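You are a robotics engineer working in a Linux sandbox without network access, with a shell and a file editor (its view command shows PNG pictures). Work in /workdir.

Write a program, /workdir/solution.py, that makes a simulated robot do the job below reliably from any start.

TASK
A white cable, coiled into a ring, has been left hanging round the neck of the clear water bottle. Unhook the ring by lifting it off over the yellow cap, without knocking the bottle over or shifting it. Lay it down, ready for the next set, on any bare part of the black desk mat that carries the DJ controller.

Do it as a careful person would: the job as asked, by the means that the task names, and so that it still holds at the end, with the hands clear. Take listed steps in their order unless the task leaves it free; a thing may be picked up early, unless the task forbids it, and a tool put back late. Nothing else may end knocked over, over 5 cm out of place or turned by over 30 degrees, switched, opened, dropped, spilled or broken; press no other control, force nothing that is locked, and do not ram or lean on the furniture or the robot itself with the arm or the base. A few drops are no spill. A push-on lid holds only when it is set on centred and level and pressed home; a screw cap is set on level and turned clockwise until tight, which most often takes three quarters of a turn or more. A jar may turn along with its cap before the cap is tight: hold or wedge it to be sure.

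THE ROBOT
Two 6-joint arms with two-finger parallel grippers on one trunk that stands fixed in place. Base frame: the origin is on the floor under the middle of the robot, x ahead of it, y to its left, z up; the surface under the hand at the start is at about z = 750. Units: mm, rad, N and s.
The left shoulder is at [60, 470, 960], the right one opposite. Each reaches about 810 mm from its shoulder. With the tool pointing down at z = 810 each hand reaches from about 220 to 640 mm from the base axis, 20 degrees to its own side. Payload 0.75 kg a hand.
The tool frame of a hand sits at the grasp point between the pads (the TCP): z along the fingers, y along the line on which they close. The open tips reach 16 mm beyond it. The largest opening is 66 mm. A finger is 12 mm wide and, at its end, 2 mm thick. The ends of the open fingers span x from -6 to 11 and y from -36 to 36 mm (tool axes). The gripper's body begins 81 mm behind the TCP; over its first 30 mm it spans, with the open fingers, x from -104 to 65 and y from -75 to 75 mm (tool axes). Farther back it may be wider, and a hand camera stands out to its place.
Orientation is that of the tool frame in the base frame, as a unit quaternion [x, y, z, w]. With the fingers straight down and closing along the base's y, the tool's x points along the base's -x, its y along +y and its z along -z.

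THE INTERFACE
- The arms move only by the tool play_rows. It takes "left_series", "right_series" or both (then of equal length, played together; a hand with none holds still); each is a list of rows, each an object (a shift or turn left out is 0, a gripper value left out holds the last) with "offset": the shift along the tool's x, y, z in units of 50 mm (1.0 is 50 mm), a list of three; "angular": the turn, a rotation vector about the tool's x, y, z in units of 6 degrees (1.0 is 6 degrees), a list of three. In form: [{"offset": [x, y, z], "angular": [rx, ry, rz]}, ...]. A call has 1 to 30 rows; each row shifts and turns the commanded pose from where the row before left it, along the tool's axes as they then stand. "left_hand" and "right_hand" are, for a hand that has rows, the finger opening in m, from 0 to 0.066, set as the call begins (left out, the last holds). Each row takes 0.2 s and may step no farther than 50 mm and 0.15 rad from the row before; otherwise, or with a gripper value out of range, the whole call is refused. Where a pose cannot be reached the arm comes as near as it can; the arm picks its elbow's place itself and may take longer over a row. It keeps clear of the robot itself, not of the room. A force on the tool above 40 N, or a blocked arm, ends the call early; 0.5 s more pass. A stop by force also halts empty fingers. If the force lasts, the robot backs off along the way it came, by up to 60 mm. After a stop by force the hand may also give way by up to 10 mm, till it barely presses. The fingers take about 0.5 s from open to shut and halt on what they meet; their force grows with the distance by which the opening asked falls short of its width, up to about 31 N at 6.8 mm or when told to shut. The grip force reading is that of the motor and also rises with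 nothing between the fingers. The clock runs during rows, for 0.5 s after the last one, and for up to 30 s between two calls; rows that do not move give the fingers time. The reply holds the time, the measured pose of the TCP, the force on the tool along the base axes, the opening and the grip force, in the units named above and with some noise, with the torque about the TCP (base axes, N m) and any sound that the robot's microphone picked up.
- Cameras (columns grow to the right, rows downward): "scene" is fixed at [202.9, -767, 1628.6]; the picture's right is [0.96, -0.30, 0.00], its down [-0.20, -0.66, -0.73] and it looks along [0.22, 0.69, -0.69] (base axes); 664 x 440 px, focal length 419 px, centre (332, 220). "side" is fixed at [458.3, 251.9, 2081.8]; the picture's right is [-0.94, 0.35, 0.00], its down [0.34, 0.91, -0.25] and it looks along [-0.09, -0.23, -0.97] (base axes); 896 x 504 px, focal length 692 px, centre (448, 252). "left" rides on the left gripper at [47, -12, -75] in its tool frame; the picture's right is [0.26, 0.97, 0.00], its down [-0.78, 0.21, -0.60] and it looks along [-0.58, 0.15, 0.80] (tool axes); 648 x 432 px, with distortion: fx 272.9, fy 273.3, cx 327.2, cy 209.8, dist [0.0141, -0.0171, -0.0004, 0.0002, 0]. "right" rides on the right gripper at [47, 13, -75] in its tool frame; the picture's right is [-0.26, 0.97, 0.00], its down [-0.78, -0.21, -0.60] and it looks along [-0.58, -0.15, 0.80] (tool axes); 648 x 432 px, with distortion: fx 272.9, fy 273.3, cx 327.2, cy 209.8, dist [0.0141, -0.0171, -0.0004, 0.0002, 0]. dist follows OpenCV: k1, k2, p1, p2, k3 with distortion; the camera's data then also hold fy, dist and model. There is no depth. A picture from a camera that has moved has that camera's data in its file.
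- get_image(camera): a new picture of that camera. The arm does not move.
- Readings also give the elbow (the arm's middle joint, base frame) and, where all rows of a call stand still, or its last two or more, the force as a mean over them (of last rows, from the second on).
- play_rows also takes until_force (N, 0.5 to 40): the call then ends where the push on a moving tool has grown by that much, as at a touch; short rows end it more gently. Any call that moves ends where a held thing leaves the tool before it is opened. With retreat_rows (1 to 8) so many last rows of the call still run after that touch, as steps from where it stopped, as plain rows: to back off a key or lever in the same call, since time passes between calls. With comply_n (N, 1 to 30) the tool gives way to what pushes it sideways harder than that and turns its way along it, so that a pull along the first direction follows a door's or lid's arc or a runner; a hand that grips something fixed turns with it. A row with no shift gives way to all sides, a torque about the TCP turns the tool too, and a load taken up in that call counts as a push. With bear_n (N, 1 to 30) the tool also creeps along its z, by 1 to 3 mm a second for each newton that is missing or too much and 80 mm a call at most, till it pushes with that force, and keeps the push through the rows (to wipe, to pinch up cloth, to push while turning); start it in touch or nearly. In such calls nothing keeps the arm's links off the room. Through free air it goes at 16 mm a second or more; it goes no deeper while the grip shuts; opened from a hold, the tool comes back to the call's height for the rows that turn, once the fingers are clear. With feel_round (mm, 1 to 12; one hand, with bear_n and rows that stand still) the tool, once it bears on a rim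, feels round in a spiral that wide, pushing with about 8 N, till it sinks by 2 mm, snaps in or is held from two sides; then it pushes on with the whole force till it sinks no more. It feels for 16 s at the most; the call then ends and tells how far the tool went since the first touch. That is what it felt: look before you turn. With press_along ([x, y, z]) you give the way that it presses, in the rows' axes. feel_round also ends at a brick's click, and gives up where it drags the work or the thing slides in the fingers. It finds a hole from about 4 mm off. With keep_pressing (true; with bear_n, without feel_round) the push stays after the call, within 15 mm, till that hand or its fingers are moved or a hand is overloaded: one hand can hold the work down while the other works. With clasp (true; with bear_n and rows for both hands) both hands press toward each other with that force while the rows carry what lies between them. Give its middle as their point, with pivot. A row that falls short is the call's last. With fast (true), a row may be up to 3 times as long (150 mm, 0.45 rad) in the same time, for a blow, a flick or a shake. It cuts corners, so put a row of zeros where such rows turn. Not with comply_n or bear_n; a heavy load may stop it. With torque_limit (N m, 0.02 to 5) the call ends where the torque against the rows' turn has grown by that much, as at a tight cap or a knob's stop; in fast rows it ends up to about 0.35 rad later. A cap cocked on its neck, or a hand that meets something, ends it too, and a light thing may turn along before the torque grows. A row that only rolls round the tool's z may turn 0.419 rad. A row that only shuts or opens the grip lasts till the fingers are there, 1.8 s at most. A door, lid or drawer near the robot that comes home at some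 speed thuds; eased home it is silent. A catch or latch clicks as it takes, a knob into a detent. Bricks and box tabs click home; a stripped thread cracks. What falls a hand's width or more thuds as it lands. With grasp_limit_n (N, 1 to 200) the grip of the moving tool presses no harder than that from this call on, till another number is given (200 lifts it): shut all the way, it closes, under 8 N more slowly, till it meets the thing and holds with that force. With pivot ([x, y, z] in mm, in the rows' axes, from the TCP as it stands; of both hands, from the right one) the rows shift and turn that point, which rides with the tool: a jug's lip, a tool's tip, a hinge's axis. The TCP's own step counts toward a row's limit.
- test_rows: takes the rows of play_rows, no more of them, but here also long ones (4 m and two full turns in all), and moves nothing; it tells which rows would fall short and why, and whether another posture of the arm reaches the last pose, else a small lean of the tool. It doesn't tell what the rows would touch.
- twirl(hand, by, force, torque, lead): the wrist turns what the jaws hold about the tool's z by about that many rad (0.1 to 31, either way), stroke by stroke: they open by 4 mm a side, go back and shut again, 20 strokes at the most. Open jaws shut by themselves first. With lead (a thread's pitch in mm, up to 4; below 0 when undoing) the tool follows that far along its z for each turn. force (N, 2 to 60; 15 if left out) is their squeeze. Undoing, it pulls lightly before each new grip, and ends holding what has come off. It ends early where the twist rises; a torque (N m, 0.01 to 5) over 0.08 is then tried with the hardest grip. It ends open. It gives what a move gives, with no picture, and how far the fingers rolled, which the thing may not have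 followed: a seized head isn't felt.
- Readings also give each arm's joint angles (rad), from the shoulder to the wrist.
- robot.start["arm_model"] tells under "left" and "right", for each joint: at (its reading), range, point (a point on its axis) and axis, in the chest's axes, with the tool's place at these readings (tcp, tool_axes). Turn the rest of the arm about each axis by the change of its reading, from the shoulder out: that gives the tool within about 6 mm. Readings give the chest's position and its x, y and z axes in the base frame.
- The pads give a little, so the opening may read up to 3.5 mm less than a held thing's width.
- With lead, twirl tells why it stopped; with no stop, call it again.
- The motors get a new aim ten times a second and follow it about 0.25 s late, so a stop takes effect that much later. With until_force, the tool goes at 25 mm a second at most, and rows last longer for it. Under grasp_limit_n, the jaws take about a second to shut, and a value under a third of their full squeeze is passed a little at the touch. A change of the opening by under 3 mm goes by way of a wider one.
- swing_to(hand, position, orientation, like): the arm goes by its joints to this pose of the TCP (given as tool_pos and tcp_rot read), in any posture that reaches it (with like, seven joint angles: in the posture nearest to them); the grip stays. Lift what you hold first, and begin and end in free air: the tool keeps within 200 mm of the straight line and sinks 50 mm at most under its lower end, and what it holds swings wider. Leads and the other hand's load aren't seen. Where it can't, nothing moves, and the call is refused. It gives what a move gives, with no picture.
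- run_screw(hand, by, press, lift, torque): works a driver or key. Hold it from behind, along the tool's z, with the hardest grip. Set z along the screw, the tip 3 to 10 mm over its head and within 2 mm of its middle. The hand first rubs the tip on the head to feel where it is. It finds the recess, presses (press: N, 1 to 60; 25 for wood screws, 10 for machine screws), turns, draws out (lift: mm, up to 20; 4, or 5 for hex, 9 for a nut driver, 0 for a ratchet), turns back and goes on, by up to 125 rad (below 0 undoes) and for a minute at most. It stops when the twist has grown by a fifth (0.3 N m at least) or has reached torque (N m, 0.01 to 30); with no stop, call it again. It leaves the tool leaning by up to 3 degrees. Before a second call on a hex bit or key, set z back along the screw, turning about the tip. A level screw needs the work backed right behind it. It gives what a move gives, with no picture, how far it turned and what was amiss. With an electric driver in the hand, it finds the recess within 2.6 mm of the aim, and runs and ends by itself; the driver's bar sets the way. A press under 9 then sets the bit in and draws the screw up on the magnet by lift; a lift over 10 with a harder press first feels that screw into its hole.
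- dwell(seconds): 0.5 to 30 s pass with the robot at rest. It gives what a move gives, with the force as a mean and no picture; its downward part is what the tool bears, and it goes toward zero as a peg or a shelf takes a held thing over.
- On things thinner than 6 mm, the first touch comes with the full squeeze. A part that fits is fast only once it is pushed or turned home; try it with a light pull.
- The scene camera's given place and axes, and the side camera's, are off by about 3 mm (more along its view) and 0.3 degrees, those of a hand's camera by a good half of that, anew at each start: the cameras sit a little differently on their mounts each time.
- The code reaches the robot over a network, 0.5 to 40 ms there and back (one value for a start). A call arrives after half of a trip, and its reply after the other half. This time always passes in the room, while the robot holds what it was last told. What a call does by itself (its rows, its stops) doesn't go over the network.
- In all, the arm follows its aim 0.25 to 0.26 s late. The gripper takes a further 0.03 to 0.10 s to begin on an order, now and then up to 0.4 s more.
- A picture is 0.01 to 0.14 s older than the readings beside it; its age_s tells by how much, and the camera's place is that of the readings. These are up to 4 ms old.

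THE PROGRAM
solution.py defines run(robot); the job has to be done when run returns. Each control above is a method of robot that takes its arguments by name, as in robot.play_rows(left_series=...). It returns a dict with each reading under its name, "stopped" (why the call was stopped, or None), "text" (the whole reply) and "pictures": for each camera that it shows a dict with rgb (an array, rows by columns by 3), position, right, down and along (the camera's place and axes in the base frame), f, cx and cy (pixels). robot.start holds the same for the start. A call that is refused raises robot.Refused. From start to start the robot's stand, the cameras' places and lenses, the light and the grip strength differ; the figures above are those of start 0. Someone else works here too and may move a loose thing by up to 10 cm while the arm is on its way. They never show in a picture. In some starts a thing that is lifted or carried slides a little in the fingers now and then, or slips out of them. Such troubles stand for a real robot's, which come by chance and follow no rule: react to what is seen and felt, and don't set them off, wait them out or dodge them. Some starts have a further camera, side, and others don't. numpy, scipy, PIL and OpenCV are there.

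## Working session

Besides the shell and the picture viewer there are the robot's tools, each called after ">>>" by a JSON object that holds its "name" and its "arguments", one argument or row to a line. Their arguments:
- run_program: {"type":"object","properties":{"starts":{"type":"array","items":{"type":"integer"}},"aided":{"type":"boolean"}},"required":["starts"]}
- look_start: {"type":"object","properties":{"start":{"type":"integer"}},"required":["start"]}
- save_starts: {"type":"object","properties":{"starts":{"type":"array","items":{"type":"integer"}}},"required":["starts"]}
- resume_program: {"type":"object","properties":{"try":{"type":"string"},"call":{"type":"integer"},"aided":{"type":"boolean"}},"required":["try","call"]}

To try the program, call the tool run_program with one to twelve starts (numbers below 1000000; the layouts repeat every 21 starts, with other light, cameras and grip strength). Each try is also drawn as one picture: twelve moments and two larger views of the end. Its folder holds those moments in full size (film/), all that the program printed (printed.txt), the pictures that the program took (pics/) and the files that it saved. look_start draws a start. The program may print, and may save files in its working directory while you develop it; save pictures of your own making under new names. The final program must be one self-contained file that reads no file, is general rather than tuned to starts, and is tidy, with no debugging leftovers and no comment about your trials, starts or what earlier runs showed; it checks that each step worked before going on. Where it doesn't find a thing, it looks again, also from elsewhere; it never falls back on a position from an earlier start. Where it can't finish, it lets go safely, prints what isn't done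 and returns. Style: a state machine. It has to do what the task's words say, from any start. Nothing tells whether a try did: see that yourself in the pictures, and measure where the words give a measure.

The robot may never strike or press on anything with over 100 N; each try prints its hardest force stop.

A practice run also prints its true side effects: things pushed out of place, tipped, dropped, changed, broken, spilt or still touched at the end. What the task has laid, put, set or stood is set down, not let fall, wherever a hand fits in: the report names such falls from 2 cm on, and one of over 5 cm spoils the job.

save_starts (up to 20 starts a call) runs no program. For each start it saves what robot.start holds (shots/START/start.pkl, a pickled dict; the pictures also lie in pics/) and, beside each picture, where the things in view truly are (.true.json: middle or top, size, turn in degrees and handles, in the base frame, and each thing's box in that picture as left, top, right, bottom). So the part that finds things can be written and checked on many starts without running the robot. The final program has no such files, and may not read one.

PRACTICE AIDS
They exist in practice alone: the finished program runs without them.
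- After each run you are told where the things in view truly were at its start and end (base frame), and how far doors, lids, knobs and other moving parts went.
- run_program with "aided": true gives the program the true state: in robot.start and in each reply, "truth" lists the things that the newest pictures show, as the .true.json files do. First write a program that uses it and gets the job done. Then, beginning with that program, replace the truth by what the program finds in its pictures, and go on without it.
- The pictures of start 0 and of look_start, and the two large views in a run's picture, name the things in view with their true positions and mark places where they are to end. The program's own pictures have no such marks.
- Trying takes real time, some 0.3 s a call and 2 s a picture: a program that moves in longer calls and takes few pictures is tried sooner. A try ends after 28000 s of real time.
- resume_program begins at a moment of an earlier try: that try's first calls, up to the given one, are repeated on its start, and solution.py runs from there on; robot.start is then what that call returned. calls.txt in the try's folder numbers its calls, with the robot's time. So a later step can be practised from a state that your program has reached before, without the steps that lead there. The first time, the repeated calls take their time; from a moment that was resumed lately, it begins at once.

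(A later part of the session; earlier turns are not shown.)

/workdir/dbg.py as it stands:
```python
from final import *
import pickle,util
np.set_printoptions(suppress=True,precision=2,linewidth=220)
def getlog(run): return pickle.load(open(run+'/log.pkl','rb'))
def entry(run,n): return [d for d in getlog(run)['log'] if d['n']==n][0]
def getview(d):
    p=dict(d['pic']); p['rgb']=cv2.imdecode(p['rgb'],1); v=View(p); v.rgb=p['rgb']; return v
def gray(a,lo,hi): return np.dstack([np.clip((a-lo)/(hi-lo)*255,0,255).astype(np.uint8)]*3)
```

```bash
cd /workdir; cat src/c_tracker.py src/d_arm.py
```

```text
# ---------------------------------------------------------------- tracking

class Tracker:
    """Kalman filter that follows the things through the hand camera's pictures.

    It also estimates how far the hand truly lies from where its motors read it. While the ring is
    held, its pose is kept in the tool's frame.
    """
    HAND, CAP, RING, MAT = slice(0, 6), slice(6, 9), slice(9, 15), slice(15, 18)

    def __init__(self, reading, camera):
        self.reading = reading
        self.mount = inverse(camera) @ reading  # the tool in the camera's frame
        self.mount_shift = np.zeros(3)
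        self.error = np.zeros(6)
        self.cap = self.ring = self.mat = None
        self.held = False
        self.covariance = np.eye(18)
        self.forget(self.HAND, [6] * 3 + [3.5 * DEG] * 3)

    def forget(self, part, sigmas):
        self.covariance[part] = self.covariance[:, part] = 0
        self.loosen(part, sigmas)

    def loosen(self, part, sigmas):
        self.covariance[part, part] += np.diag(np.square(sigmas))

    @property
    def hand(self):
        return nudged(self.reading, self.error)

    @property
    def ring_pose(self):
        return self.hand @ self.ring if self.held else self.ring

    def as_read(self, hand):
        """What the motors will read when the hand truly has this pose."""
        return nudged(hand, -self.error)

    def tool_place(self):
        return shifted(self.mount, self.mount_shift)

    def moved(self, reading):
        step = step_between(self.reading, reading)
        way = length(step[:3]) + 150 * length(step[3:])
        self.reading = reading
        self.loosen(self.HAND, [min(0.07 * way, 4)] * 3 + [min(0.02 * way, 0.8) * DEG] * 3)

    def adopt(self, view, opening):
        """Give a view of the hand camera its best known pose, and mark where the fingers hide it."""
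        self.moved(view.pose @ self.mount)
        view.pose = self.hand @ inverse(self.tool_place())
        view.hidden = view.mask(finger_shape(opening, 75), self.tool_place(), grow=4)

    def calibrate(self, view, opening):
        """Find how the camera sits on its mount from where it shows the fingertips."""
        def tips(place):
            points, normals = view.outline(finger_shape(opening, 30), place, np.zeros_like(view.hidden))
            return points[points[:, 2] > -10], normals[points[:, 2] > -10]

        figure = Figure(tips, lambda shift: shifted(self.mount, shift), -view.light, 0.25, 7.0, 0.15)
        shift, _, found = fit_figures(view, {"tips": figure}, 1.5 ** 2 * np.eye(3), np.zeros(3))
        if found["tips"] > 0.5:
            self.mount_shift = shift

    def set_mat(self, mat):
        self.mat = mat
        self.forget(self.MAT, [7, 7, 0.8 * DEG])

    def set_cap(self, place):
        self.cap = np.r_[place, CAP_TOP_Z]
        self.forget(self.CAP, [30, 30, 1])

    def set_hanging_ring(self, ring):
        self.ring, self.held = ring, False
        self.forget(self.RING, [2.5] * 3 + [3 * DEG, 3 * DEG, 10 * DEG])
        tie = np.eye(18)
        tie[self.RING.start:self.RING.start + 3, self.CAP] = np.eye(3)
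        self.covariance = tie @ self.covariance @ tie.T

    def set_lying_ring(self, ring):
        self.ring, self.held = ring, False
        self.forget(self.RING, [20, 20, 6, 6 * DEG, 6 * DEG, 10 * DEG])

    def set_held_ring(self, ring):
        self.ring, self.held = inverse(self.hand) @ ring, True
        self.forget(self.RING, [1.5] * 3 + [2 * DEG] * 3)

    def loosen_grip(self):
        """A held ring may slide a little, but above all it pivots between the pads."""
        pivoting = np.eye(6)
        pivoting[:3, 3:] = np.cross(np.eye(3), self.ring[:3, 3] - PINCH_POINT).T
        spread = pivoting * [0.7, 0.5, 0.5, 0.7 * DEG, 3 * DEG, 1 * DEG]
        self.covariance[self.RING, self.RING] += spread @ spread.T

    def mat_after(self, step):
        return nudged(self.mat, np.r_[step[:2], 0, 0, 0, step[2]])

    def figures(self, view, start):
        def from_base(state):
            return self.tool_place() @ inverse(nudged(self.reading, self.error + state[self.HAND]))

        def cap(state):
            return from_base(state) @ pose(self.cap + state[self.CAP])

        def ring(state):
            return (self.tool_place() if self.held else from_base(state)) @ nudged(self.ring, state[self.RING])

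        def mat(state):
            return from_base(state) @ self.mat_after(state[self.MAT])

        figures, by_cap, by_ring, cap_distance = {}, view.hidden, view.hidden, 0.0
        if self.cap is not None and cap(start)[2, 3] > 40:
            by_cap = view.hidden | view.mask(CAP_SHAPE, cap(start), grow=3)
            cap_distance = length(cap(start)[:3, 3])
            figures["cap"] = Figure(lambda place: view.outline(CAP_SHAPE, place, by_ring),
                                    cap, view.yellow, 0.3, 7.0, 0.15)
        if self.ring is not None and ring(start)[2, 3] > 40:
            nearer = [piece for piece in RING_SHAPE if length(apply(ring(start), piece[0])) < cap_distance]
            by_ring = view.hidden | view.mask(nearer, ring(start), grow=3)
            figures["ring"] = Figure(lambda place: view.outline(RING_SHAPE, place, by_cap),
                                     ring, view.white, 0.15, 4.0, 0.08)
        if self.mat is not None:
            figures["mat"] = Figure(lambda place: view.border(MAT_BORDER, place, by_cap | by_ring),
                                    mat, -view.light, 0.45, 20.0, 0.03)
        return figures

    def update(self, view, seen_ring=None):
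        """Fit the things to an adopted view; seen_ring is where the ring was roughly seen in it."""
        self.loosen(self.HAND, [0.5] * 3 + [0.2 * DEG] * 3)
        self.loosen(self.CAP, [0.4, 0.4, 0.1])
        if self.held:
            self.loosen_grip()
        else:
            self.loosen(self.RING, [0.3] * 3 + [0.3 * DEG] * 3)
        start = np.zeros(18)
        if seen_ring is not None:
            seen = inverse(self.hand) @ seen_ring if self.held else seen_ring
            miss = step_between(self.ring, seen)
            if self.held:
                start[self.RING] = miss
            else:
                start[:3] = -miss[:3]
        state, self.covariance, found = fit_figures(view, self.figures(view, start), self.covariance, start)
        self.error = self.error + state[self.HAND]
        if self.mat is not None:
            self.mat = self.mat_after(state[self.MAT])
        if self.cap is not None:
            self.cap = self.cap + state[self.CAP]
        if self.ring is not None:
            self.ring = nudged(self.ring, state[self.RING])
        view.pose = self.hand @ inverse(self.tool_place())
        return found


# ---------------------------------------------------------------- the arms

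class Interrupted(Exception):
    """A step could not be carried through."""


class Arm:
    """One arm, moved by the poses that its motors read.

    Friction and sag make each joint rest short of its command, so every command leads the wanted
    angle in the direction of travel. The leads are learnt from the moves themselves.
    """
    FRICTION = np.array([4, 20, 13, 4, 7, 6]) / 1000
    STILL = {"offset": [0, 0, 0], "angular": [0, 0, 0]}

    def __init__(self, robot, side):
        self.robot, self.side = robot, side
        model = robot.start["arm_model"][side]
        chest = pose(robot.start["chest position"], np.array(robot.start["chest axes"]).T)
        self.used = length(np.array(model["axis"])) > 0.5
        self.model_angles = np.array(model["at"])[self.used]
        self.limits = np.array(model["range"])[self.used]
        self.pivots = apply(chest, model["point"])[self.used]
        self.axes = np.array(model["axis"])[self.used] @ chest[:3, :3].T
        self.axes /= length(self.axes)[:, None]
        self.model_tool = chest @ pose(model["tcp"], Rotation.from_matrix(np.transpose(model["tool_axes"])).as_matrix())
        self.shoulder = self.pivots[1]
        self.sag, self.friction, self.ways = np.zeros(6), self.FRICTION.copy(), np.zeros(6)
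        self.read(robot.start)
        self.aim = self.pose

    def read(self, reply):
        rotation = Rotation.from_quat(reply[f"{self.side}_tcp_rot"]).as_matrix()
        self.pose = pose(reply[f"{self.side}_tool_pos"], rotation)
        self.all_angles = list(reply[f"{self.side}_joint angles"])
        self.angles = self.solve(self.pose, np.array(self.all_angles)[self.used])
        self.opening = reply[f"{self.side}_width"]

    def forward(self, angles):
        """The tool's pose at these joint angles, and its Jacobian."""
        frame, pivots, axes = np.eye(4), [], []
        for pivot, axis, angle in zip(self.pivots, self.axes, angles - self.model_angles):
            pivots.append(apply(frame, pivot))
            axes.append(frame[:3, :3] @ axis)
            rotation = turn(axis * angle)
            frame = frame @ pose(pivot - rotation @ pivot, rotation)
        tool = frame @ self.model_tool
        return tool, np.vstack([np.cross(axes, tool[:3, 3] - pivots).T, np.transpose(axes)])

    def solve(self, target, angles):
        """Joint angles for a pose, in the posture of the given ones."""
        for _ in range(60):
            tool, jacobian = self.forward(angles)
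            step = np.linalg.lstsq(jacobian, step_between(tool, target), rcond=None)[0]
            angles = angles + step / max(1, np.abs(step).max() / 0.2)
            if np.abs(step).max() < 1e-6:
                break
        angles[5] = (angles[5] + np.pi) % (2 * np.pi) - np.pi
        return angles

    def stretch(self, tool):
        """Distance from the shoulder to the wrist at a pose of the tool."""
        return length(tool[:3, 3] - WRIST_LENGTH * tool[:3, 2] - self.shoulder)

    def inward(self, point):
        """The level direction from a point toward the shoulder."""
        way = (self.shoulder - point) * (1, 1, 0)
        return way / length(way)

    def eased(self, tool, stretch, most):
        """The pose, leant toward the shoulder by at most this angle to come down to this stretch."""
        lean = np.clip((self.stretch(tool) - stretch) / (0.85 * WRIST_LENGTH), 0, most)
        return nudged(tool, np.r_[0, 0, 0, lean * np.cross(Z, self.inward(tool[:3, 3]))])

    def reaches(self, tool, spare=0.0):
        if self.stretch(tool) > LONGEST_STRETCH:
            return False
        angles = self.solve(tool, self.angles)
        return bool(np.all((angles > self.limits[:, 0] + spare) & (angles < self.limits[:, 1] - spare)))

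    def play(self, rows, opening=None):
        hand = {} if opening is None else {f"{self.side}_hand": opening / 1000}
        for first in range(0, len(rows), 30):
            reply = self.robot.play_rows(**{f"{self.side}_series": rows[first:first + 30]}, **hand)
            self.read(reply)
            if reply["stopped"]:
                self.rest()
                raise Interrupted(reply["stopped"])

    def rest(self):
        """After a stop, make the pose at which the arm stands its command again."""
        self.aim, self.ways = self.forward(self.angles + self.sag)[0], np.zeros(6)
        self.read(self.robot.swing_to(hand=self.side, position=self.aim[:3, 3].tolist(), like=self.all_angles,
                                      orientation=Rotation.from_matrix(self.aim[:3, :3]).as_quat().tolist()))

    def grip(self, opening):
        self.play([self.STILL] * 3, opening)

    def rows_between(self, start, end, pace):
        """Rows that take the command from one set of joint angles to another."""
        speeds = np.array([self.forward(angles)[1] @ (end - start) for angles in np.linspace(start, end, 4)])
        count = int(max(*length(speeds[:, :3]) / pace, *length(speeds[:, 3:]) / 0.12, *np.abs(end - start) / 0.12)) + 1
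        rows = []
        for angles in np.linspace(start, end, count + 1)[1:]:
            aim = self.forward(angles)[0]
            step = step_between(self.aim, aim).reshape(2, 3) @ self.aim[:3, :3]
            rows.append({"offset": (step[0] / 50).tolist(), "angular": (step[1] / (6 * DEG)).tolist()})
            self.aim = aim
        return rows

    def follow(self, poses, pace, learn=True):
        """Go through the poses, by at most pace mm in a row."""
        poses = [self.eased(tool, LONGEST_STRETCH, 15 * DEG) for tool in poses]
        if any(self.stretch(tool) > LONGEST_STRETCH + 6 for tool in poses):
            raise Interrupted("a pose is out of reach")
        rows, angles = [], self.angles
        command = self.solve(self.aim, angles)
        for tool in poses:
            wanted = self.solve(tool, angles)
            driven = np.abs(wanted - angles) > 0.0015
            self.ways = np.where(driven, np.sign(wanted - angles), self.ways)
            lead = self.sag + self.ways * self.friction
            if np.abs(angles + lead - command).max() > 0.01:
                rows += self.rows_between(command, angles + lead, 35)
                command = angles + lead
            rows += self.rows_between(command, wanted + lead, pace)
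            angles, command = wanted, wanted + lead
        slow = pace <= FINE_PACE
        self.play(rows if slow else rows + [self.STILL] * 2)
        if learn and slow:
            short = np.clip(angles - self.angles, -0.02, 0.02) * driven
            self.sag += 0.5 * short
            self.friction = np.clip(self.friction + 0.25 * self.ways * short, 0.4 * self.FRICTION, 1.6 * self.FRICTION)


# ---------------------------------------------------------------- planning

def hand_boxes(opening):
    """Boxes in the tool's frame that enclose the fingers, the gripper's body and the camera."""
    fingers = [((-near, far), (-opening / 2 - wide, opening / 2 + wide), zs) for near, far, wide, zs in
               ((9, 17, 12, (-15, TIP_LENGTH)), (17, 27, 24, (-50, -15)), (28, 28, 40, (-81, -50)))]
    return fingers + [((-104, 65), (-75, 75), (-250, -81)), ((30, 85), (-40, 15), (-120, -58))]


def bottle_points(cap):
    heights = np.linspace(BOTTLE_PROFILE[0][0], 0, 19)
    radii = np.interp(heights, *np.transpose(BOTTLE_PROFILE))
    return cap + np.vstack([circle(radius, 12) + height * Z for radius, height in zip(radii, heights)])


def clearance(points, frame, boxes):
    """Least distance from the points to boxes that are given in a frame."""
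    local, boxes = apply(inverse(frame), points)[:, None], np.array(boxes, float)
    return length(np.maximum(np.maximum(boxes[..., 0] - local, local - boxes[..., 1]), 0)).min()


@dataclass
class Grasp:
    tool: np.ndarray  # the tool's pose in the ring's frame
    opening: float
    width: float
    cost: float

    def fingertips(self):
        """Where the open fingertips are, in the ring's frame."""
        return apply(self.tool, np.vstack(finger_shape(self.opening, 0)))


def grasps(side, hanging):
    """The ways to take hold of the ring: across both plugs or, if it lies, across the coil's strands."""
    if hanging:
        pinch, best_lean, places = PINCH_POINT, -8 * side, [(PLUG_MIDDLE, 0.0, 56.0, 33.0, 0.0)]
    else:
        pinch, best_lean = np.r_[PINCH_POINT[:2], TIP_LENGTH - LYING_HEIGHT], 0
        places = [(PLUG_MIDDLE * (1, 1, 0), 0.0, 52.0, 33.0, 0.0)]
        places += [(COIL_RADIUS * turn(angle * Z)[:, 0], angle + 90 * DEG, 32.0, 9.0, 12.0)
                   for angle in np.arange(60, 301, 30) * DEG]
    for point, yaw, opening, width, cost in places:
        for about in (0, np.pi):
            for lean in (0, -8, 8, -16, 16, -24, 24, -32, 32):
                rotation = turn(yaw * Z) @ turn(lean * DEG * Y) @ turn(about * Z) @ np.diag([1, -side, -side])
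                tool = pose(point - rotation @ pinch, rotation)
                yield Grasp(tool, opening, width, cost + 0.5 * abs(lean - best_lean) + 3 * about)
```

```bash
cd /workdir; cat src/e_job.py; cat dev.py src/dev.py 2>/dev/null; cat summ.py
```

```text
# ---------------------------------------------------------------- the job

class State(Enum):
    SURVEY = auto()
    MAP_MAT = auto()
    FIND_BOTTLE = auto()
    FIND_RING = auto()
    SEARCH_DESK = auto()
    APPROACH = auto()
    GRASP = auto()
    UNHOOK = auto()
    PICK_UP = auto()
    CARRY = auto()
    LAY = auto()
    VERIFY = auto()
    WITHDRAW = auto()
    RECOVER = auto()
    GIVE_UP = auto()
    DONE = auto()


class Job:
    """Each state is a method of the same name that gives the next state."""
    MOST_SETBACKS = 10
    YAWS = np.arange(0, 360, 6) * DEG

    def __init__(self, robot):
        self.robot = robot
        self.arm, self.other_arm = Arm(robot, "left"), Arm(robot, "right")
        self.fixed_cameras = [name for name in robot.start["pictures"] if name not in ("left", "right")]
        self.tracker = Tracker(self.arm.pose, View(robot.start["pictures"]["left"]).pose)
        self.views = []
        self.margins = np.zeros(ON_MAT.shape, np.float32)
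        self.grip = None
        self.spot = None  # where the ring is to lie, in the mat's frame
        self.set_down = False  # whether the ring last left the fingers by being set down
        self.done = False

    def run(self):
        state, setbacks = State.SURVEY, 0
        while state is not State.DONE:
            try:
                state = getattr(self, state.name.lower())()
            except (Interrupted, self.robot.Refused) as trouble:
                print(f"{state.name}: {trouble}")
                setbacks += 1
                if setbacks > self.MOST_SETBACKS + 3:
                    break
                state = State.RECOVER if setbacks <= self.MOST_SETBACKS else State.GIVE_UP
        print("The ring lies on the bare mat." if self.done else "Not done: the ring has not been laid on the bare mat.")

    # ---- seeing

    def picture(self, camera):
        return View(self.robot.get_image(camera=camera)["pictures"][camera])

    def hand_view(self):
        view = self.picture("left")
        self.tracker.adopt(view, self.arm.opening)
        return view

    def view_from(self, tool):
        """Go to a pose and take a picture there; also gives how well the known things fit it."""
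        self.travel(tool)
        view = self.hand_view()
        return view, self.tracker.update(view)

    def look(self):
        """Follow the ring into a new picture of the hand camera."""
        view, tracker = self.hand_view(), self.tracker
        ring, score = match_ring(view, [tracker.ring_pose], 24)
        if score < RING_MATCH:
            raise Interrupted("the ring is not where it was")
        if tracker.update(view, ring).get("ring", 0) < RING_FIT:
            raise Interrupted("the ring is not seen clearly")
        return view

    def lock_on(self, view, pose_lists, start_tracking):
        """Start to follow the ring at the pose that fits the view best, trying the best of each list."""
        best, best_fit = None, RING_FIT
        for poses in pose_lists:
            ring, score = match_ring(view, poses, 18)
            if score > RING_MATCH:
                tracker = copy.deepcopy(self.tracker)
                start_tracking(tracker, ring)
                fit = tracker.update(copy.copy(view), ring).get("ring", 0)
                if fit > best_fit:
                    best, best_fit = tracker, fit
        if best is not None:
            self.tracker = best
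        return best is not None

    def guesses(self, scores_in, least):
        """Places worth a close look: by the pictures at hand, then from one lookout after another."""
        lookouts = [self.overhead(np.r_[place, DESK_Z], SAFE_Z + 40) for place in LOOKOUTS]
        further = ([self.view_from(tool)[0]] for tool in lookouts if self.arm.reaches(tool))
        tried = []
        for views in chain([self.views], further):
            scores = sum(blurred(cv2.dilate(scores_in(view).clip(0), disc(4)), 2.0) for view in views)
            for place in DESK_FINE.peaks(scores, least, 3):
                if all(length(place - other) > 30 for other in tried):
                    tried.append(place)
                    yield place

    def margin(self, points):
        """The least margin of bare mat round some points, which are given in the mat's frame."""
        return MAT.read(self.margins, points[None, :, :2]).min()

    def hooked(self):
        """Whether the ring is round the bottle's neck or right above it."""
        return length((self.tracker.cap - self.tracker.ring_pose[:3, 3])[:2]) < COIL_INNER

    def holding(self):
        return self.tracker.held and self.arm.opening > 4

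    # ---- moving

    def move(self, poses, pace=FINE_PACE, learn=True):
        try:
            self.arm.follow([self.tracker.as_read(tool) for tool in poses], pace, learn)
        finally:
            self.tracker.moved(self.arm.pose)
        if self.tracker.held and not self.holding():
            raise Interrupted("the ring has left the fingers")

    def room(self, tool, opening=None):
        """Clearance between the bottle and the hand with what it holds."""
        if self.tracker.cap is None:
            return np.inf
        bottle = bottle_points(self.tracker.cap)
        room = clearance(bottle, tool, hand_boxes(opening or self.arm.opening))
        return min(room, clearance(bottle, tool @ self.tracker.ring, [RING_BOX])) if self.tracker.held else room

    def travel(self, goal):
        """Go to a pose, as high over the direct way as it takes to keep clear of the bottle."""
        tracker, arm = self.tracker, self.arm
        end = arm.solve(arm.eased(tracker.as_read(goal), LONGEST_STRETCH, 15 * DEG), arm.angles)
        count = int(max(length(goal[:3, 3] - tracker.hand[:3, 3]) / 25, np.abs(end - arm.angles).max() / 0.2)) + 2
        poses = [nudged(arm.forward(angles)[0], tracker.error) for angles in np.linspace(arm.angles, end, count)]
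        margin = min(25, self.room(poses[0]), self.room(goal)) - 1
        direct = np.array([tool[2, 3] for tool in poses])
        lifts = np.array([next(up for up in count_from(0, 5) if self.room(shifted(tool, up * Z)) >= margin) for tool in poses])
        needed = (direct + lifts) * (lifts > 0)
        heights = np.maximum.reduce([direct, needed, np.r_[needed[1:], 0], np.r_[0, needed[:-1]]])
        heights = np.minimum(np.maximum.accumulate(heights), np.maximum.accumulate(heights[::-1])[::-1])
        self.move([shifted(tool, up * Z) for tool, up in zip(poses, heights - direct)] + [goal], 28)

    def overhead(self, point, level):
        """A pose at this level from which the hand camera looks down on a point, leaning as the reach asks."""
        inward = self.arm.inward(point)
        upright = turn(-15 * DEG * Y) @ turn(np.pi * Z) @ FINGERS_DOWN
        for lean in np.arange(0, 35, 2) * DEG:
            tool = pose(point + 35 * X + (level - point[2]) * (Z + np.tan(lean) * inward),
                        turn(lean * np.cross(Z, inward)) @ upright)
            if self.arm.stretch(tool) < EASY_STRETCH:
                break
        return tool

    def parked(self, arm):
        return pose(PARKING * (1, np.sign(arm.shoulder[1]), 1), FINGERS_DOWN)

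    def servo(self, goal, tolerance, tries):
        """Correct the hand's pose by what the camera sees till it is close to goal(); says whether it is."""
        for tried in range(tries):
            self.move([goal()])
            self.look()
            miss = step_between(self.tracker.hand, goal())
            if max(length(miss[:3]), 50 * length(miss[3:])) < tolerance * (1 + 0.15 * tried):
                return True
        return False

    def touch_down(self, goal):
        """Lower the hand through the pose goal in small steps, till something beneath stops it."""
        for up in range(9, -31, -5):
            self.move([shifted(goal, up * Z)], 5, learn=False)
            if self.tracker.hand[2, 3] - goal[2, 3] - up > 6:
                return
        raise Interrupted("nothing is felt beneath the hand")

    def lowest(self, tool, ring):
        """Height of the lowest point of the fingers and a ring, whose pose is given in the tool's frame."""
        return apply(tool, np.vstack([apply(ring, RING_POINTS), *finger_shape(self.arm.opening, 0)]))[:, 2].min()

    def lowered(self, tool, up, ring=None):
        """The pose at the height that leaves this much between the mat's level and the hand with its ring."""
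        return shifted(tool, (MAT_Z + up - self.lowest(tool, self.tracker.ring if ring is None else ring)) * Z)

    def laying(self, spot):
        """The hand's pose that puts the ring on a spot of the mat."""
        tool = self.tracker.as_read(self.tracker.mat @ spot @ self.grip.tool)
        return nudged(self.arm.eased(tool, EASY_STRETCH, 7 * DEG), self.tracker.error)

    def let_go(self):
        """Open the fingers gently and draw them out the way they came."""
        tracker = self.tracker
        tracker.ring, tracker.held = tracker.ring_pose, False
        if self.arm.opening < self.grip.opening - 12:
            self.arm.grip(self.arm.opening + 8)
        self.arm.grip(self.grip.opening)
        self.move([tracker.hand @ pose(-back * Z) for back in (20, HOVER)])

    def put_down(self):
        """Lower the held ring back round the neck if it is over it, else onto the desk, and let go."""
        tracker = self.tracker
        if self.hooked():
            ring = tracker.hand @ inverse(self.grip.tool)
            home = hanging_ring(tracker.cap, heading(ring), upside(ring)) @ self.grip.tool
            self.move([shifted(tracker.hand, (tracker.cap - tracker.ring_pose[:3, 3]) * (1, 1, 0)), home], 8)
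        else:
            tool = self.lowered(tracker.hand if self.spot is None else self.laying(self.spot), 30)
            self.travel(tool)
            self.touch_down(self.lowered(tool, 0, inverse(self.grip.tool)))
        self.let_go()

    # ---- choosing

    def choose_grasp(self):
        """The cheapest grasp that keeps clear of the bottle and of the things on the mat, and is in reach."""
        tracker, ring, hanging = self.tracker, self.tracker.ring, self.hooked()
        options = []
        for grasp in grasps(upside(ring), hanging):
            tool = ring @ grasp.tool
            room = min(self.room(tool @ pose(-back * Z), grasp.opening) for back in (0, 25, 50))
            tips = apply(inverse(tracker.mat) @ ring, grasp.fingertips())
            crowded = not hanging and np.all(np.abs(tips[:, :2]) < MAT_SIZE / 2 - 10) and self.margin(tips) < 2
            strain = max(self.arm.stretch(tool) - EASY_STRETCH, 0)
            if room > 8:
                options.append((grasp.cost - min(room, 20) + 20 * crowded + 0.3 * strain, grasp))
        for _, grasp in sorted(options, key=lambda option: option[0]):
            if self.arm.reaches(tracker.as_read(ring @ grasp.tool @ pose(-25 * Z)), 0.1):
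                return grasp
        raise Interrupted("the hand can't get at the ring")

    def choose_spot(self):
        """A pose for the ring, in the mat's frame, that has bare mat all round and is easy to reach."""
        tracker = self.tracker
        carried = inverse(tracker.mat) @ tracker.hand @ inverse(self.grip.tool)
        places = MAT.xy[::2, ::2][self.margins[::2, ::2] > COIL_OUTER]
        options = []
        for change in np.arange(-180, 180, 15) * DEG if len(places) else []:
            ring = lying_ring((0, 0), 0, heading(carried) + change, upside(carried))
            margins = MAT.read(self.margins, places[:, None] + apply(ring, RING_POINTS)[:, :2]).min(axis=1)
            for place, margin in zip(places[margins > 6], margins[margins > 6]):
                spot = shifted(ring, np.r_[place, 0])
                strain = max(self.arm.stretch(tracker.mat @ spot @ self.grip.tool) - EASY_STRETCH, 0)
                options.append((12 * abs(change) + 0.004 * strain ** 2 - min(margin, 28), spot))
        best_cost, best = np.inf, None
        for cost, spot in sorted(options, key=lambda option: option[0]):
            if cost >= best_cost:
                break
            tool = self.laying(spot)
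            room = self.room(tool, self.grip.opening)
            cost += 0.6 * max(50 - room, 0)
            if room > 20 and cost < best_cost and self.arm.reaches(tracker.as_read(shifted(tool, HOVER * Z)), 0.1):
                best_cost, best = cost, spot
        if best is None:
            raise Interrupted("no bare part of the mat is in reach")
        return best

    # ---- the states

    def survey(self):
        """With both arms out of the way, find the mat in the fixed cameras' pictures."""
        self.other_arm.follow([self.parked(self.other_arm)], 35)
        self.travel(self.parked(self.arm))
        self.arm.grip(FULL_OPENING)
        view = self.picture("left")
        self.tracker = Tracker(self.arm.pose, view.pose)
        self.tracker.calibrate(view, self.arm.opening)
        self.views = [self.picture(camera) for camera in self.fixed_cameras]
        mat, score = find_mat(self.views)
        if score < MAT_MATCH:
            self.views += self.sweep()
            mat, score = find_mat(self.views)
        if score < MAT_MATCH:
            raise Interrupted("the mat is not found")
        self.tracker.set_mat(mat)
        return State.MAP_MAT

    def sweep(self):
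        """Pictures of the desk from the lookouts."""
        views = []
        for tool in (self.overhead(np.r_[place, DESK_Z], SAFE_Z + 40) for place in LOOKOUTS):
            if self.arm.reaches(tool):
                self.travel(tool)
                views.append(self.hand_view())
        return views

    def map_mat(self):
        """Find the bare parts of the mat, with a close look at its end toward the arm."""
        surveyed = self.tracker.mat
        end = apply(surveyed, (MAT_SIZE[1] / 2 - 70) * Y)
        view, _ = self.view_from(self.overhead(end, SAFE_Z))
        maps = [bare_margins(other, surveyed) for other in self.views] + [bare_margins(view, self.tracker.mat)]
        self.margins = np.max(maps + [self.margins], axis=0)
        self.views.append(view)
        return State.FIND_BOTTLE

    def find_bottle(self):
        """Find the cap, and make sure of it by seeing it in the same place from two poses of the hand."""
        for guess in self.guesses(cap_scores, CAP_MATCH):
            tool = self.overhead(np.r_[guess, CAP_TOP_Z], SAFE_Z + 40)
            if not self.arm.reaches(tool):
                continue
            view, _ = self.view_from(tool)
            for place in DESK_FINE.peak_near(cap_scores(view), guess, CAP_MATCH):
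                before = copy.deepcopy(self.tracker)
                self.tracker.set_cap(place)
                self.tracker.update(view)
                view, found = self.view_from(shifted(self.overhead(self.tracker.cap, SAFE_Z), 20 * X))
                if found.get("cap", 0) > CAP_FIT:
                    self.views.append(view)
                    return State.FIND_RING
                self.tracker = before
                self.tracker.moved(self.arm.pose)
        raise Interrupted("the bottle is not found")

    def find_ring(self):
        """Look for the ring round the bottle's neck, from straight above and then from either side."""
        def hang(tracker, ring):
            tracker.set_hanging_ring(hanging_ring(tracker.cap, heading(ring), upside(ring)))

        for aside in (0, 30, -30):
            view, _ = self.view_from(shifted(self.overhead(self.tracker.cap, SAFE_Z), aside * Y))
            poses = [[hanging_ring(self.tracker.cap, yaw, side) for yaw in self.YAWS] for side in (1, -1)]
            if self.lock_on(view, poses, hang):
                return State.APPROACH
        return State.SEARCH_DESK

    def search_desk(self):
        """Look for a ring that lies somewhere on the desk."""
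        for guess in self.guesses(coil_scores, COIL_MATCH):
            tools = (self.overhead(np.r_[guess, MAT_Z], level) for level in np.linspace(MAT_Z + 135, SAFE_Z, 6))
            tool = next((tool for tool in tools if self.room(tool) > 30 and self.arm.reaches(tool)), None)
            if tool is None:
                continue
            view, _ = self.view_from(tool)
            poses = [[lying_ring(place, floor, yaw, side) for yaw in self.YAWS] for floor in FLOORS
                     for place in DESK_FINE.peak_near(coil_scores(view, floor), guess, COIL_MATCH) for side in (1, -1)]
            if self.lock_on(view, poses, Tracker.set_lying_ring):
                return State.VERIFY if self.set_down else State.APPROACH
        raise Interrupted("the ring is not found")

    def approach(self):
        """Bring the open fingers round the ring in stages, with a look at each."""
        def poised(back):
            return lambda: self.tracker.ring @ self.grip.tool @ pose(-back * Z)

        self.grip = self.choose_grasp()
        self.travel(poised(85)())
        self.arm.grip(self.grip.opening)
        self.look()
        self.servo(poised(50), 8, 2)
        self.servo(poised(25), 4, 3)
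        if not self.servo(poised(0 if self.hooked() else 12), 2, 8):
            raise Interrupted("the hand does not settle at the ring")
        if not self.hooked():
            self.touch_down(poised(0)())
        return State.GRASP

    def grasp(self):
        self.arm.grip(self.grip.width + 8)
        self.arm.grip(0)
        self.set_down = False
        if abs(self.arm.opening - self.grip.width) > 5:
            raise Interrupted("the fingers have not caught the ring")
        self.tracker.set_held_ring(self.tracker.ring)
        self.look()
        return State.UNHOOK if self.hooked() else State.PICK_UP

    def unhook(self):
        """Raise the ring step by step with the bottle's neck in its middle, and level it on the way."""
        tracker = self.tracker
        for _ in range(20):
            ring = tracker.ring_pose
            if apply(ring, RING_POINTS)[:, 2].min() > tracker.cap[2] + 22:
                return State.CARRY
            if slant(ring) > STEEPEST_SLANT:
                raise Interrupted("the ring has tipped in the fingers")
            free = ring[2, 3] > tracker.cap[2] + HANG_OFFSET[2] + 7
            tilt = step_between(ring, lying_ring((0, 0), 0, heading(ring), upside(ring)))[3:]
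            tilt *= free * 3 * DEG / max(length(tilt), 3 * DEG)
            centring = (tracker.cap - ring[:3, 3])[:2] * (1.0 if free else 0.4)
            rise = np.clip(20 - 3 * length(centring), 3, 15)
            self.move([nudged(ring, np.r_[centring, rise, tilt]) @ inverse(tracker.ring)], 8)
            self.look()
        raise Interrupted("the ring does not come off the bottle")

    def pick_up(self):
        """Raise a ring that is not on the bottle clear of the low things on the desk."""
        for _ in range(6):
            if self.lowest(self.tracker.hand, self.tracker.ring) > MAT_Z + HOVER - 10:
                return State.CARRY
            self.move([shifted(self.tracker.hand, 30 * Z)])
            self.look()
        raise Interrupted("the ring does not come off the desk")

    def carry(self):
        """Take the ring to a bare spot, and see from above that it still is bare."""
        self.spot = self.choose_spot()
        self.travel(self.lowered(self.laying(self.spot), HOVER))
        view = self.look()
        view.hidden |= view.mask([box(*RING_BOX)], self.tracker.tool_place() @ self.tracker.ring, grow=15)
        self.margins = np.minimum(self.margins, clutter_margins(view, self.tracker.mat))
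        if self.margin(apply(self.spot, RING_POINTS)) < 3:
            raise Interrupted("the spot is not bare")
        return State.LAY

    def lay(self):
        """Lower the ring till the mat stops the hand, and let go of it."""
        self.servo(lambda: self.lowered(self.laying(self.spot), 30), 5, 2)
        self.servo(lambda: self.lowered(self.laying(self.spot), 14), 4, 3)
        self.touch_down(self.lowered(self.laying(self.spot), 0, inverse(self.grip.tool)))
        self.set_down = True
        self.let_go()
        self.tracker.set_lying_ring(lying_ring(self.tracker.mat[:2, :3] @ self.spot[:3, 3] + self.tracker.mat[:2, 3], MAT_Z,
                                               heading(self.tracker.ring), upside(self.tracker.ring)))
        return State.VERIFY

    def verify(self):
        """See that the ring lies flat on bare mat; if it does not, it is taken up again."""
        self.look()
        ring = inverse(self.tracker.mat) @ self.tracker.ring
        self.done = self.margin(apply(ring, RING_POINTS)) > 0 and slant(ring) < 15 * DEG and ring[2, 3] < 25
        return State.WITHDRAW if self.done else State.APPROACH

    def withdraw(self):
        """See that the bottle still stands in its place, and take the hand away."""
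        self.tracker.ring = None
        _, found = self.view_from(self.overhead(self.tracker.cap, SAFE_Z))
        if found.get("cap", 0) < CAP_FIT:
            print("The bottle is not seen where it stood.")
        self.travel(self.parked(self.arm))
        return State.DONE

    def recover(self):
        """Go on if the ring is still in the fingers; else get clear and look at everything afresh."""
        if self.done:
            return State.WITHDRAW
        if self.holding():
            pivots = [pose(PINCH_POINT, turn(angle * Y)) @ pose(-PINCH_POINT) for angle in np.arange(-96, 97, 6) * DEG]
            view = self.hand_view()
            poses = [self.tracker.hand @ pivot @ inverse(self.grip.tool) for pivot in pivots]
            if self.lock_on(view, [poses], Tracker.set_held_ring):
                if not self.hooked():
                    return State.PICK_UP
                if slant(self.tracker.ring_pose) < STEEPEST_SLANT:
                    return State.UNHOOK
            self.put_down()
        elif self.tracker.ring is not None and self.grip is not None:
            self.let_go()
        self.tracker.ring = None
        return State.SURVEY

    def give_up(self):
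        """Leave the ring in a safe place and take the hand away."""
        if self.holding():
            self.put_down()
        elif self.tracker.ring is not None and self.grip is not None:
            self.let_go()
        self.tracker.ring = None
        self.travel(self.parked(self.arm))
        return State.DONE


def run(robot):
    Job(robot).run()


# ================= development logging (not part of the final program)
import pickle as _pk, traceback as _tb
_LOG=[]; _TXT=[]
def _eul(T): return np.round(Rotation.from_matrix(T[:3,:3]).as_euler('ZYX',degrees=True),1)
def _say(*a): _TXT.append(' '.join(str(x) for x in a))
class _Spy:
    def __init__(s,robot): s._r=robot; s.start=robot.start; s.Refused=robot.Refused; s.n=0; s.last=robot.start; s.truth=None
    def __getattr__(s,name):
        f=getattr(s._r,name)
        def call(**k):
            r=f(**k); s.n+=1
            if r.get('truth'): s.truth=r['truth']
            if name=='get_image':
                p=dict(r['pictures'][k['camera']]); p['rgb']=cv2.imencode('.png',p['rgb'])[1]; _LOG.append(dict(n=s.n,cam=k['camera'],pic=p,read={a:b for a,b in s.last.items() if a not in('pictures','text','truth')},truth=r.get('truth'),state=_S[0]))
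            else:
                s.last=r
                if r['stopped'] or 'ound' in r['text'] or 'short' in r['text']: _say('  !!',s.n,name,r['stopped'],'|',[l for l in r['text'].split('\n') if ':' not in l[:22] or 'ound' in l][:4])
            return r
        return call
_S=['']; _print=print
def run(robot):
    np.set_printoptions(suppress=True,precision=1,linewidth=250)
    spy=_Spy(robot); job=Job(spy)
    for st in State:
        n=st.name.lower()
        if hasattr(job,n):
            def w(f=getattr(job,n),n=n):
                _S[0]=n; _say('==',n,'call',spy.n,'t',spy.last['time']); return f()
            setattr(job,n,w)
    fo=Arm.follow
    def follow(a,poses,pace,learn=True):
        try: fo(a,poses,pace,learn)
        finally:
            m=step_between(poses[-1],a.pose); F=np.array(spy.last[a.side+'_force'])
            _say('  go',spy.n,poses[-1][:3,3],'miss',m[:3],m[3:]/DEG,'st %d/%d'%(a.stretch(a.pose),max(map(a.stretch,poses))),'F %d'%length(F),'w',a.opening,'sag',np.round(a.sag*1000).astype(int),'fr',np.round(a.friction*1000).astype(int))
    Arm.follow=follow
    up=Tracker.update
    def update(t,view,seen=None):
        f=up(t,view,seen); tr=''
        if spy.truth:
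            th={x['name']:x for x in (spy.truth['things'] if isinstance(spy.truth,dict) else spy.truth)}
            c=th.get('coiled cable'); l=th.get('lid'); tr='TRUE %s %s'%(c and (c['centre'],c['yaw'],c['tilt']),l and l['centre'])
        _say('  see',spy.n,{k:round(float(v),2) for k,v in f.items()},'err',t.error[:3],t.error[3:]/DEG,'cap',t.cap,'ring',*((t.ring_pose[:3,3],_eul(t.ring_pose)) if t.ring is not None else ()),*(('inhand',t.ring[:3,3],_eul(t.ring)) if t.held else ()),tr)
        if _LOG and _LOG[-1]['cam']=='left':
            z=np.zeros(18); _LOG[-1]['dots']=np.vstack([view.pixels(apply(g.place(z),g.trace(g.place(z))[0])) for g in t.figures(view,z).values()])
            _LOG[-1]['tracker']=copy.deepcopy(t.__dict__)
        return f
    Tracker.update=update
    mr=match_ring
    def match(view,poses,reach):
        r=mr(view,poses,reach); _say('  match %.2f of %d'%(r[1],len(poses))); return r
    globals()['match_ring']=match
    ca=Tracker.calibrate
    def calibrate(t,v,o):
        ca(t,v,o); _say('  calib',t.mount_shift); _LOG[-1]['calib']=1
    Tracker.calibrate=calibrate
    sm=Tracker.set_mat
    def set_mat(t,m): _LOG[-1]['mat']=m; _say('  mat',m[:2,3],heading(m)/DEG); sm(t,m)
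    Tracker.set_mat=set_mat
    cs=job.choose_spot
    def choose_spot():
        s=cs(); w=job.tracker.mat@s; _say('  spot',w[:2,3],_eul(w),'margin %.0f'%job.margin(apply(s,RING_POINTS))); return s
    job.choose_spot=choose_spot
    cg=job.choose_grasp
    def choose_grasp():
        g=cg(); _say('  grasp',g.tool[:3,3],_eul(g.tool),'room %.0f'%job.room(job.tracker.ring@g.tool,g.opening)); return g
    job.choose_grasp=choose_grasp
    globals()['print']=lambda *a:(_say('  PRINT',*a),_print(*a))
    if 'inject' in globals(): inject(job,spy)
    try: job.run()
    except Exception: print(_tb.format_exc()); _say(_tb.format_exc())
    _say('END t',spy.last['time'],'calls',spy.n)
    open('trace.txt','w').write('\n'.join(_TXT)+'\n')
    _pk.dump(dict(log=_LOG,start={k:v for k,v in robot.start.items() if k!='pictures'},margins=job.margins,mat=job.tracker.mat,spot=job.spot),open('log.pkl','wb'))
import sys,re,glob,numpy as np
def nums(s): return np.array([float(x) for x in re.findall(r'-?\d+\.?\d*',s)])
for run in sorted(sum((glob.glob(a) for a in sys.argv[1:]),[]),key=lambda r:(r[:8],int(r.split('start')[1]))):
    L=open(run+'/trace.txt').read().split('\n'); st=''; M=[];R=[];C=[];F=[];H=[];W=[];lid=[];two=[];states=[];off=[];err=None;tm=[]
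    for l in L:
        if l.startswith('=='): st=l.split()[1]; states.append(st)
        if l.startswith('  match'): (two if 'of 60' in l else M).append(float(l.split()[1]))
        if l.startswith('  go'):
            F.append(int(re.search(r'F (\d+)',l)[1]))
            if st in('unhook','carry'): W.append(float(re.search(r' w ([\d.]+)',l)[1]))
        if l.startswith('  see'):
            m=re.search(r"'ring': ([\d.]+)",l); m and R.append(float(m[1]))
            m=re.search(r"'cap': ([\d.]+)",l); m and st in('find_bottle','approach') and C.append(float(m[1]))
            m=re.search(r'inhand (\[.*?\]) (\[.*?\])',l)
            if m: h=nums(m[1]+m[2]); h[5]=(h[5]+90)%180-90; H.append(h)
            m=re.search(r'\) (\[[\d., -]+\])$',l); m and lid.append(nums(m[1]))
            if st=='grasp': err=nums(re.search(r'err (\[.*?\] \[.*?\])',l)[1])
    H=np.array(H) if H else np.zeros((1,6)); lid=np.array(lid) if lid else np.zeros((1,3))
    f=lambda a,p=1:'['+' '.join(('%.'+str(p)+'f')%x for x in a)+']'
    std=['survey','map_mat','find_bottle','find_ring','approach','grasp','unhook','carry','lay','verify','withdraw']
    print(run[5:],'two',f(two[:2],2),'m%.2f r%.2f c%.2f'%(min(M or[0]),min(R or[0]),min(C or[0])),'F',max(F),'w',f([min(W or[0]),max(W or[0])]),'inhand',f(H[0],0),'d',f(np.ptp(H,axis=0),0),'lid',f(np.ptp(lid,axis=0),0),'err',f(err if err is not None else [],0),'!!'*any('!!' in l for l in L),'' if states==std else ' '.join(s[:6] for s in states))
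```

```bash
cd /workdir; ls runs | tail -5; cut -c1-230 runs/009*118/trace.txt | grep -v "see\|match" | head -80; cat t_spot.py film.py
```

```text
008_start121
008_start122
008_start123
009_start118
009_start121
== survey call 0 t 0.0
  go 1 [ 230. -620. 1070.] miss [-1.2  1.2 -2.6] [ 0.9 -0.1  0.5] st 382/384 F 13 w 66.1 sag [0 0 0 0 0 0] fr [ 4 20 13  4  7  6]
  go 3 [ 230.  620. 1070.] miss [-3.   0.1 -6. ] [-1.6 -0.2 -0.2] st 379/554 F 12 w 66.1 sag [0 0 0 0 0 0] fr [ 4 20 13  4  7  6]
  calib [-0.1  0.6  2.7]
  mat [ 366. -290.] 0.0
== map_mat call 7 t 14.5
  go 9 [ 361.9   -3.5 1031. ] miss [-0.4 -2.5 -2.5] [ 0.2 -0.1 -0.3] st 544/543 F 12 w 66.1 sag [0 0 0 0 0 0] fr [ 4 20 13  4  7  6]
== find_bottle call 10 t 26.4
  go 11 [ 400.9  103.5 1072.8] miss [-1.3  1.5 -5.7] [ 0.6  1.  -0.1] st 541/544 F 16 w 66.1 sag [0 0 0 0 0 0] fr [ 4 20 13  4  7  6]
  go 13 [ 427.2  101.6 1028.4] miss [ 0.1 -1.9 -3.7] [-0.4  0.3 -0.2] st 548/549 F 21 w 66.1 sag [0 0 0 0 0 0] fr [ 4 20 13  4  7  6]
== find_ring call 14 t 31.4
  go 15 [ 406.2   99.9 1031.4] miss [-1.6  1.8 -4.6] [ 0.6  0.5 -0.1] st 539/548 F 21 w 66.1 sag [0 0 0 0 0 0] fr [ 4 20 13  4  7  6]
== approach call 16 t 33.4
  grasp [59.1  0.5  2.2] [  0.  -8. 180.] room 20
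  go 17 [444.1 103.3 982.9] miss [-0.3 -0.2 -4.6] [-0.   0.5 -0.1] st 590/590 F 31 w 66.1 sag [0 0 0 0 0 0] fr [ 4 20 13  4  7  6]
  go 20 [438.9  98.7 949. ] miss [-1.8 -0.1 -6.7] [0.3 0.7 0. ] st 586/587 F 7 w 56.0 sag [ 0 -3 -6 -2  3 -1] fr [ 4 18 10  5  6  6]
  go 22 [435.2  98.9 924.4] miss [-0.2  0.2 -4.3] [ 0.3  0.1 -0.3] st 580/580 F 32 w 56.0 sag [-1 -6 -9 -1  5  2] fr [ 4 20  9  5  4  4]
  go 24 [435.4  99.1 923.7] miss [-0.7 -1.1  1.3] [-0.3  0.2 -0.1] st 581/581 F 6 w 56.0 sag [-1 -6 -7 -4  4  2] fr [ 4 20  7  3  4  4]
  go 26 [431.6 100.9 898.9] miss [ 0.8  0.7 -2. ] [-0.1  0.2  0. ] st 571/571 F 31 w 56.0 sag [-1 -7 -7 -5  5  3] fr [ 4 20  7  4  3  5]
  go 28 [431.9 100.8 898.5] miss [-0.1  0.5  1. ] [0.1 0.1 0.3] st 572/571 F 8 w 56.0 sag [-1 -7 -7 -5  4  3] fr [ 4 20  7  4  3  5]
== grasp call 29 t 45.1
== unhook call 32 t 48.0
  go 33 [431.5 100.6 914.5] miss [-0.9 -2.   1.1] [-0.3 -0.1 -0. ] st 575/575 F 15 w 33.9 sag [-1 -6 -8 -7  6  3] fr [ 4 20  7  3  4  5]
  go 35 [428.7  99.9 926.8] miss [-0.2  0.3 -1.4] [0.5 0.2 0.2] st 568/567 F 30 w 33.9 sag [-1 -9 -3 -5  1  1] fr [ 4 22  9  2  6  4]
  go 37 [429.4 100.2 943. ] miss [ 0.   0.6 -0.3] [0.  0.  0.1] st 565/565 F 28 w 33.9 sag [-1 -9 -5 -5  2  1] fr [ 4 21  8  2  6  4]
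  go 39 [429.5 100.3 960.5] miss [0.2 0.3 0.1] [ 0.1 -0.2 -0. ] st 562/563 F 25 w 33.9 sag [-1 -8 -6 -4  3  0] fr [ 4 21  7  2  5  4]
  go 41 [430.2 100.4 978.6] miss [-0.1 -0.2  0.5] [-0.3  0.1  0.1] st 561/561 F 27 w 33.9 sag [ 0 -7 -7 -6  4  0] fr [ 4 21  7  3  5  3]
  go 43 [430.  100.3 997.3] miss [-0.2  0.2 -0.5] [ 0.2 -0.2  0.2] st 560/560 F 23 w 33.9 sag [-1 -6 -9 -3  5 -3] fr [ 3 20  6  2  4  2]
== carry call 44 t 56.1
  spot [264.5 -78. ] [1.7 0.  0. ] margin 28
  go 45 [322.1 -73.6 835.6] miss [-0.6  0.2 -1. ] [ 0.4 -0.3 -0.3] st 574/588 F 25 w 33.9 sag [-1 -6 -9 -3  5 -3] fr [ 3 20  6  2  4  2]
== lay call 46 t 61.2
  go 47 [322.6 -77.3 799.5] miss [-0.2  2.3 -2.5] [ 0.9 -0.1 -0. ] st 574/574 F 12 w 33.9 sag [-2 -9 -8  0 -1 -4] fr [ 4 19  7  3  7  2]
  go 49 [322.6 -77.9 783.2] miss [ 1.4 -1.1  1.9] [-0.5 -0.4 -0.3] st 573/574 F 8 w 33.9 sag [ -2  -7 -10   2   5  -2] fr [ 4 20  6  4  4  3]
  go 51 [322.6 -78.  778.1] miss [ 0.8 -0.1 -0.9] [0.2 0.2 0.4] st 575/574 F 29 w 33.9 sag [ -2  -7 -10   2   5  -2] fr [ 4 20  6  4  4  3]
  go 52 [322.6 -78.  773.1] miss [ 1.2 -0.9  0.5] [-0.1 -0.2  0.1] st 574/573 F 12 w 33.9 sag [ -2  -7 -10   2   5  -2] fr [ 4 20  6  4  4  3]
  go 53 [322.6 -78.  768.1] miss [ 0.9 -0.8  3.7] [-0.  -0.2 -0. ] st 574/573 F 25 w 33.9 sag [ -2  -7 -10   2   5  -2] fr [ 4 20  6  4  4  3]
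  go 54 [322.6 -78.  763.1] miss [ 0.9 -0.9  8.6] [-0.1 -0.2 -0.1] st 574/573 F 22 w 33.9 sag [ -2  -7 -10   2   5  -2] fr [ 4 20  6  4  4  3]
  go 57 [310.5 -72.2 835. ] miss [-0.6 -1.5 -0.2] [-0.1 -0.   0.2] st 568/571 F 23 w 55.6 sag [-3 -9 -6  2  4 -2] fr [ 3 21  8  4  4  3]
== verify call 57 t 72.0
== withdraw call 58 t 72.0
  go 59 [ 406.5   94.8 1032.7] miss [-1.4  1.6  3.6] [-0.3 -0.   0.1] st 543/576 F 12 w 55.6 sag [-3 -9 -6  2  4 -2] fr [ 3 21  8  4  4  3]
  go 62 [ 229.3  621.1 1067.8] miss [-3.8 -0.3  0.6] [-1.1 -1.   0.4] st 375/543 F 10 w 55.6 sag [-3 -9 -6  2  4 -2] fr [ 3 21  8  4  4  3]
  PRINT The ring lies on the bare mat.
END t 89.1 calls 62
from dbg import *
import sys
ims=[]
for run in sys.argv[1:]:
    D=getlog(run); L=D['log']; mat0=[d['mat'] for d in L if 'mat' in d][0]
    vs=[(getview(d),mat0) for d in L if d['cam'] in('scene','side')][:2]
    for stn in('map_mat','carry'):
        d=[d for d in L if d['state']==stn][0]; v=getview(d); t=Tracker.__new__(Tracker); t.__dict__=d['tracker']; t.adopt(v,d['read']['left_width'])
        if stn=='carry': v.hidden |= v.mask([box(*RING_BOX)], t.tool_place() @ t.ring, grow=15)
        vs.append((v,t.mat))
    row=[]
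    for k,(v,m) in enumerate(vs):
        P=apply(m,MAT.at(0)); r=np.dstack([v.at(v.rgb[:,:,c].astype(np.float32),P)[0] for c in range(3)]).astype(np.uint8); r=util.bright(r); r[~v.at(v.light,P)[1]]=(90,0,0)
        row+=[r,gray((bare_margins if k<len(vs)-1 else clutter_margins)(v,m),0,70)]
    l,seen=mat_light(v,m); print(run,'hover light pct',np.percentile(l[seen&(np.abs(MAT.xy[...,1]-217)<55)&(np.abs(MAT.xy[...,0])<150)],[50,95,100]))
    for r in row:
        r=cv2.resize(r[:,-65:],None,fx=3.5,fy=3.5,interpolation=cv2.INTER_LINEAR)
        if D['spot'] is not None:
            for p in apply(D['spot'],RING_POINTS): 
                u=((p[:2]-MAT.low)/4-(0,MAT.xy.shape[1]-65)+0.5)*3.5; cv2.circle(r,(int(u[1]),int(u[0])),1,(0,0,255),-1)
        ims.append(r[::-1,::-1])
cv2.imwrite('m.png',util.mont(ims,8))
# montage of the program's own pictures: film.py RUN [call numbers | state names] 
import sys
from util import *
D=pickle.load(open(sys.argv[1]+'/log.pkl','rb')); sel=sys.argv[2].split(',') if len(sys.argv)>2 else None; ims=[]
for d in D['log']:
    if sel and str(d['n']) not in sel and d['state'] not in sel: continue
    im=bright(cv2.imdecode(d['pic']['rgb'],1))
    for u in d.get('dots',[]): cv2.circle(im,tuple(np.round(u).astype(int)),0,(0,0,255),-1)
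    if im.shape[1]>700: im=cv2.resize(im,(648,365),interpolation=cv2.INTER_AREA)
    cv2.putText(im,'%d %s'%(d['n'],d['state']),(5,25),0,0.8,(0,255,255),2); ims.append(im[:432,:648])
if len(ims)>9: ims=[ims[int(round(i))] for i in np.linspace(0,len(ims)-1,9)]
cv2.imwrite('m.png',mont(ims,3))
```

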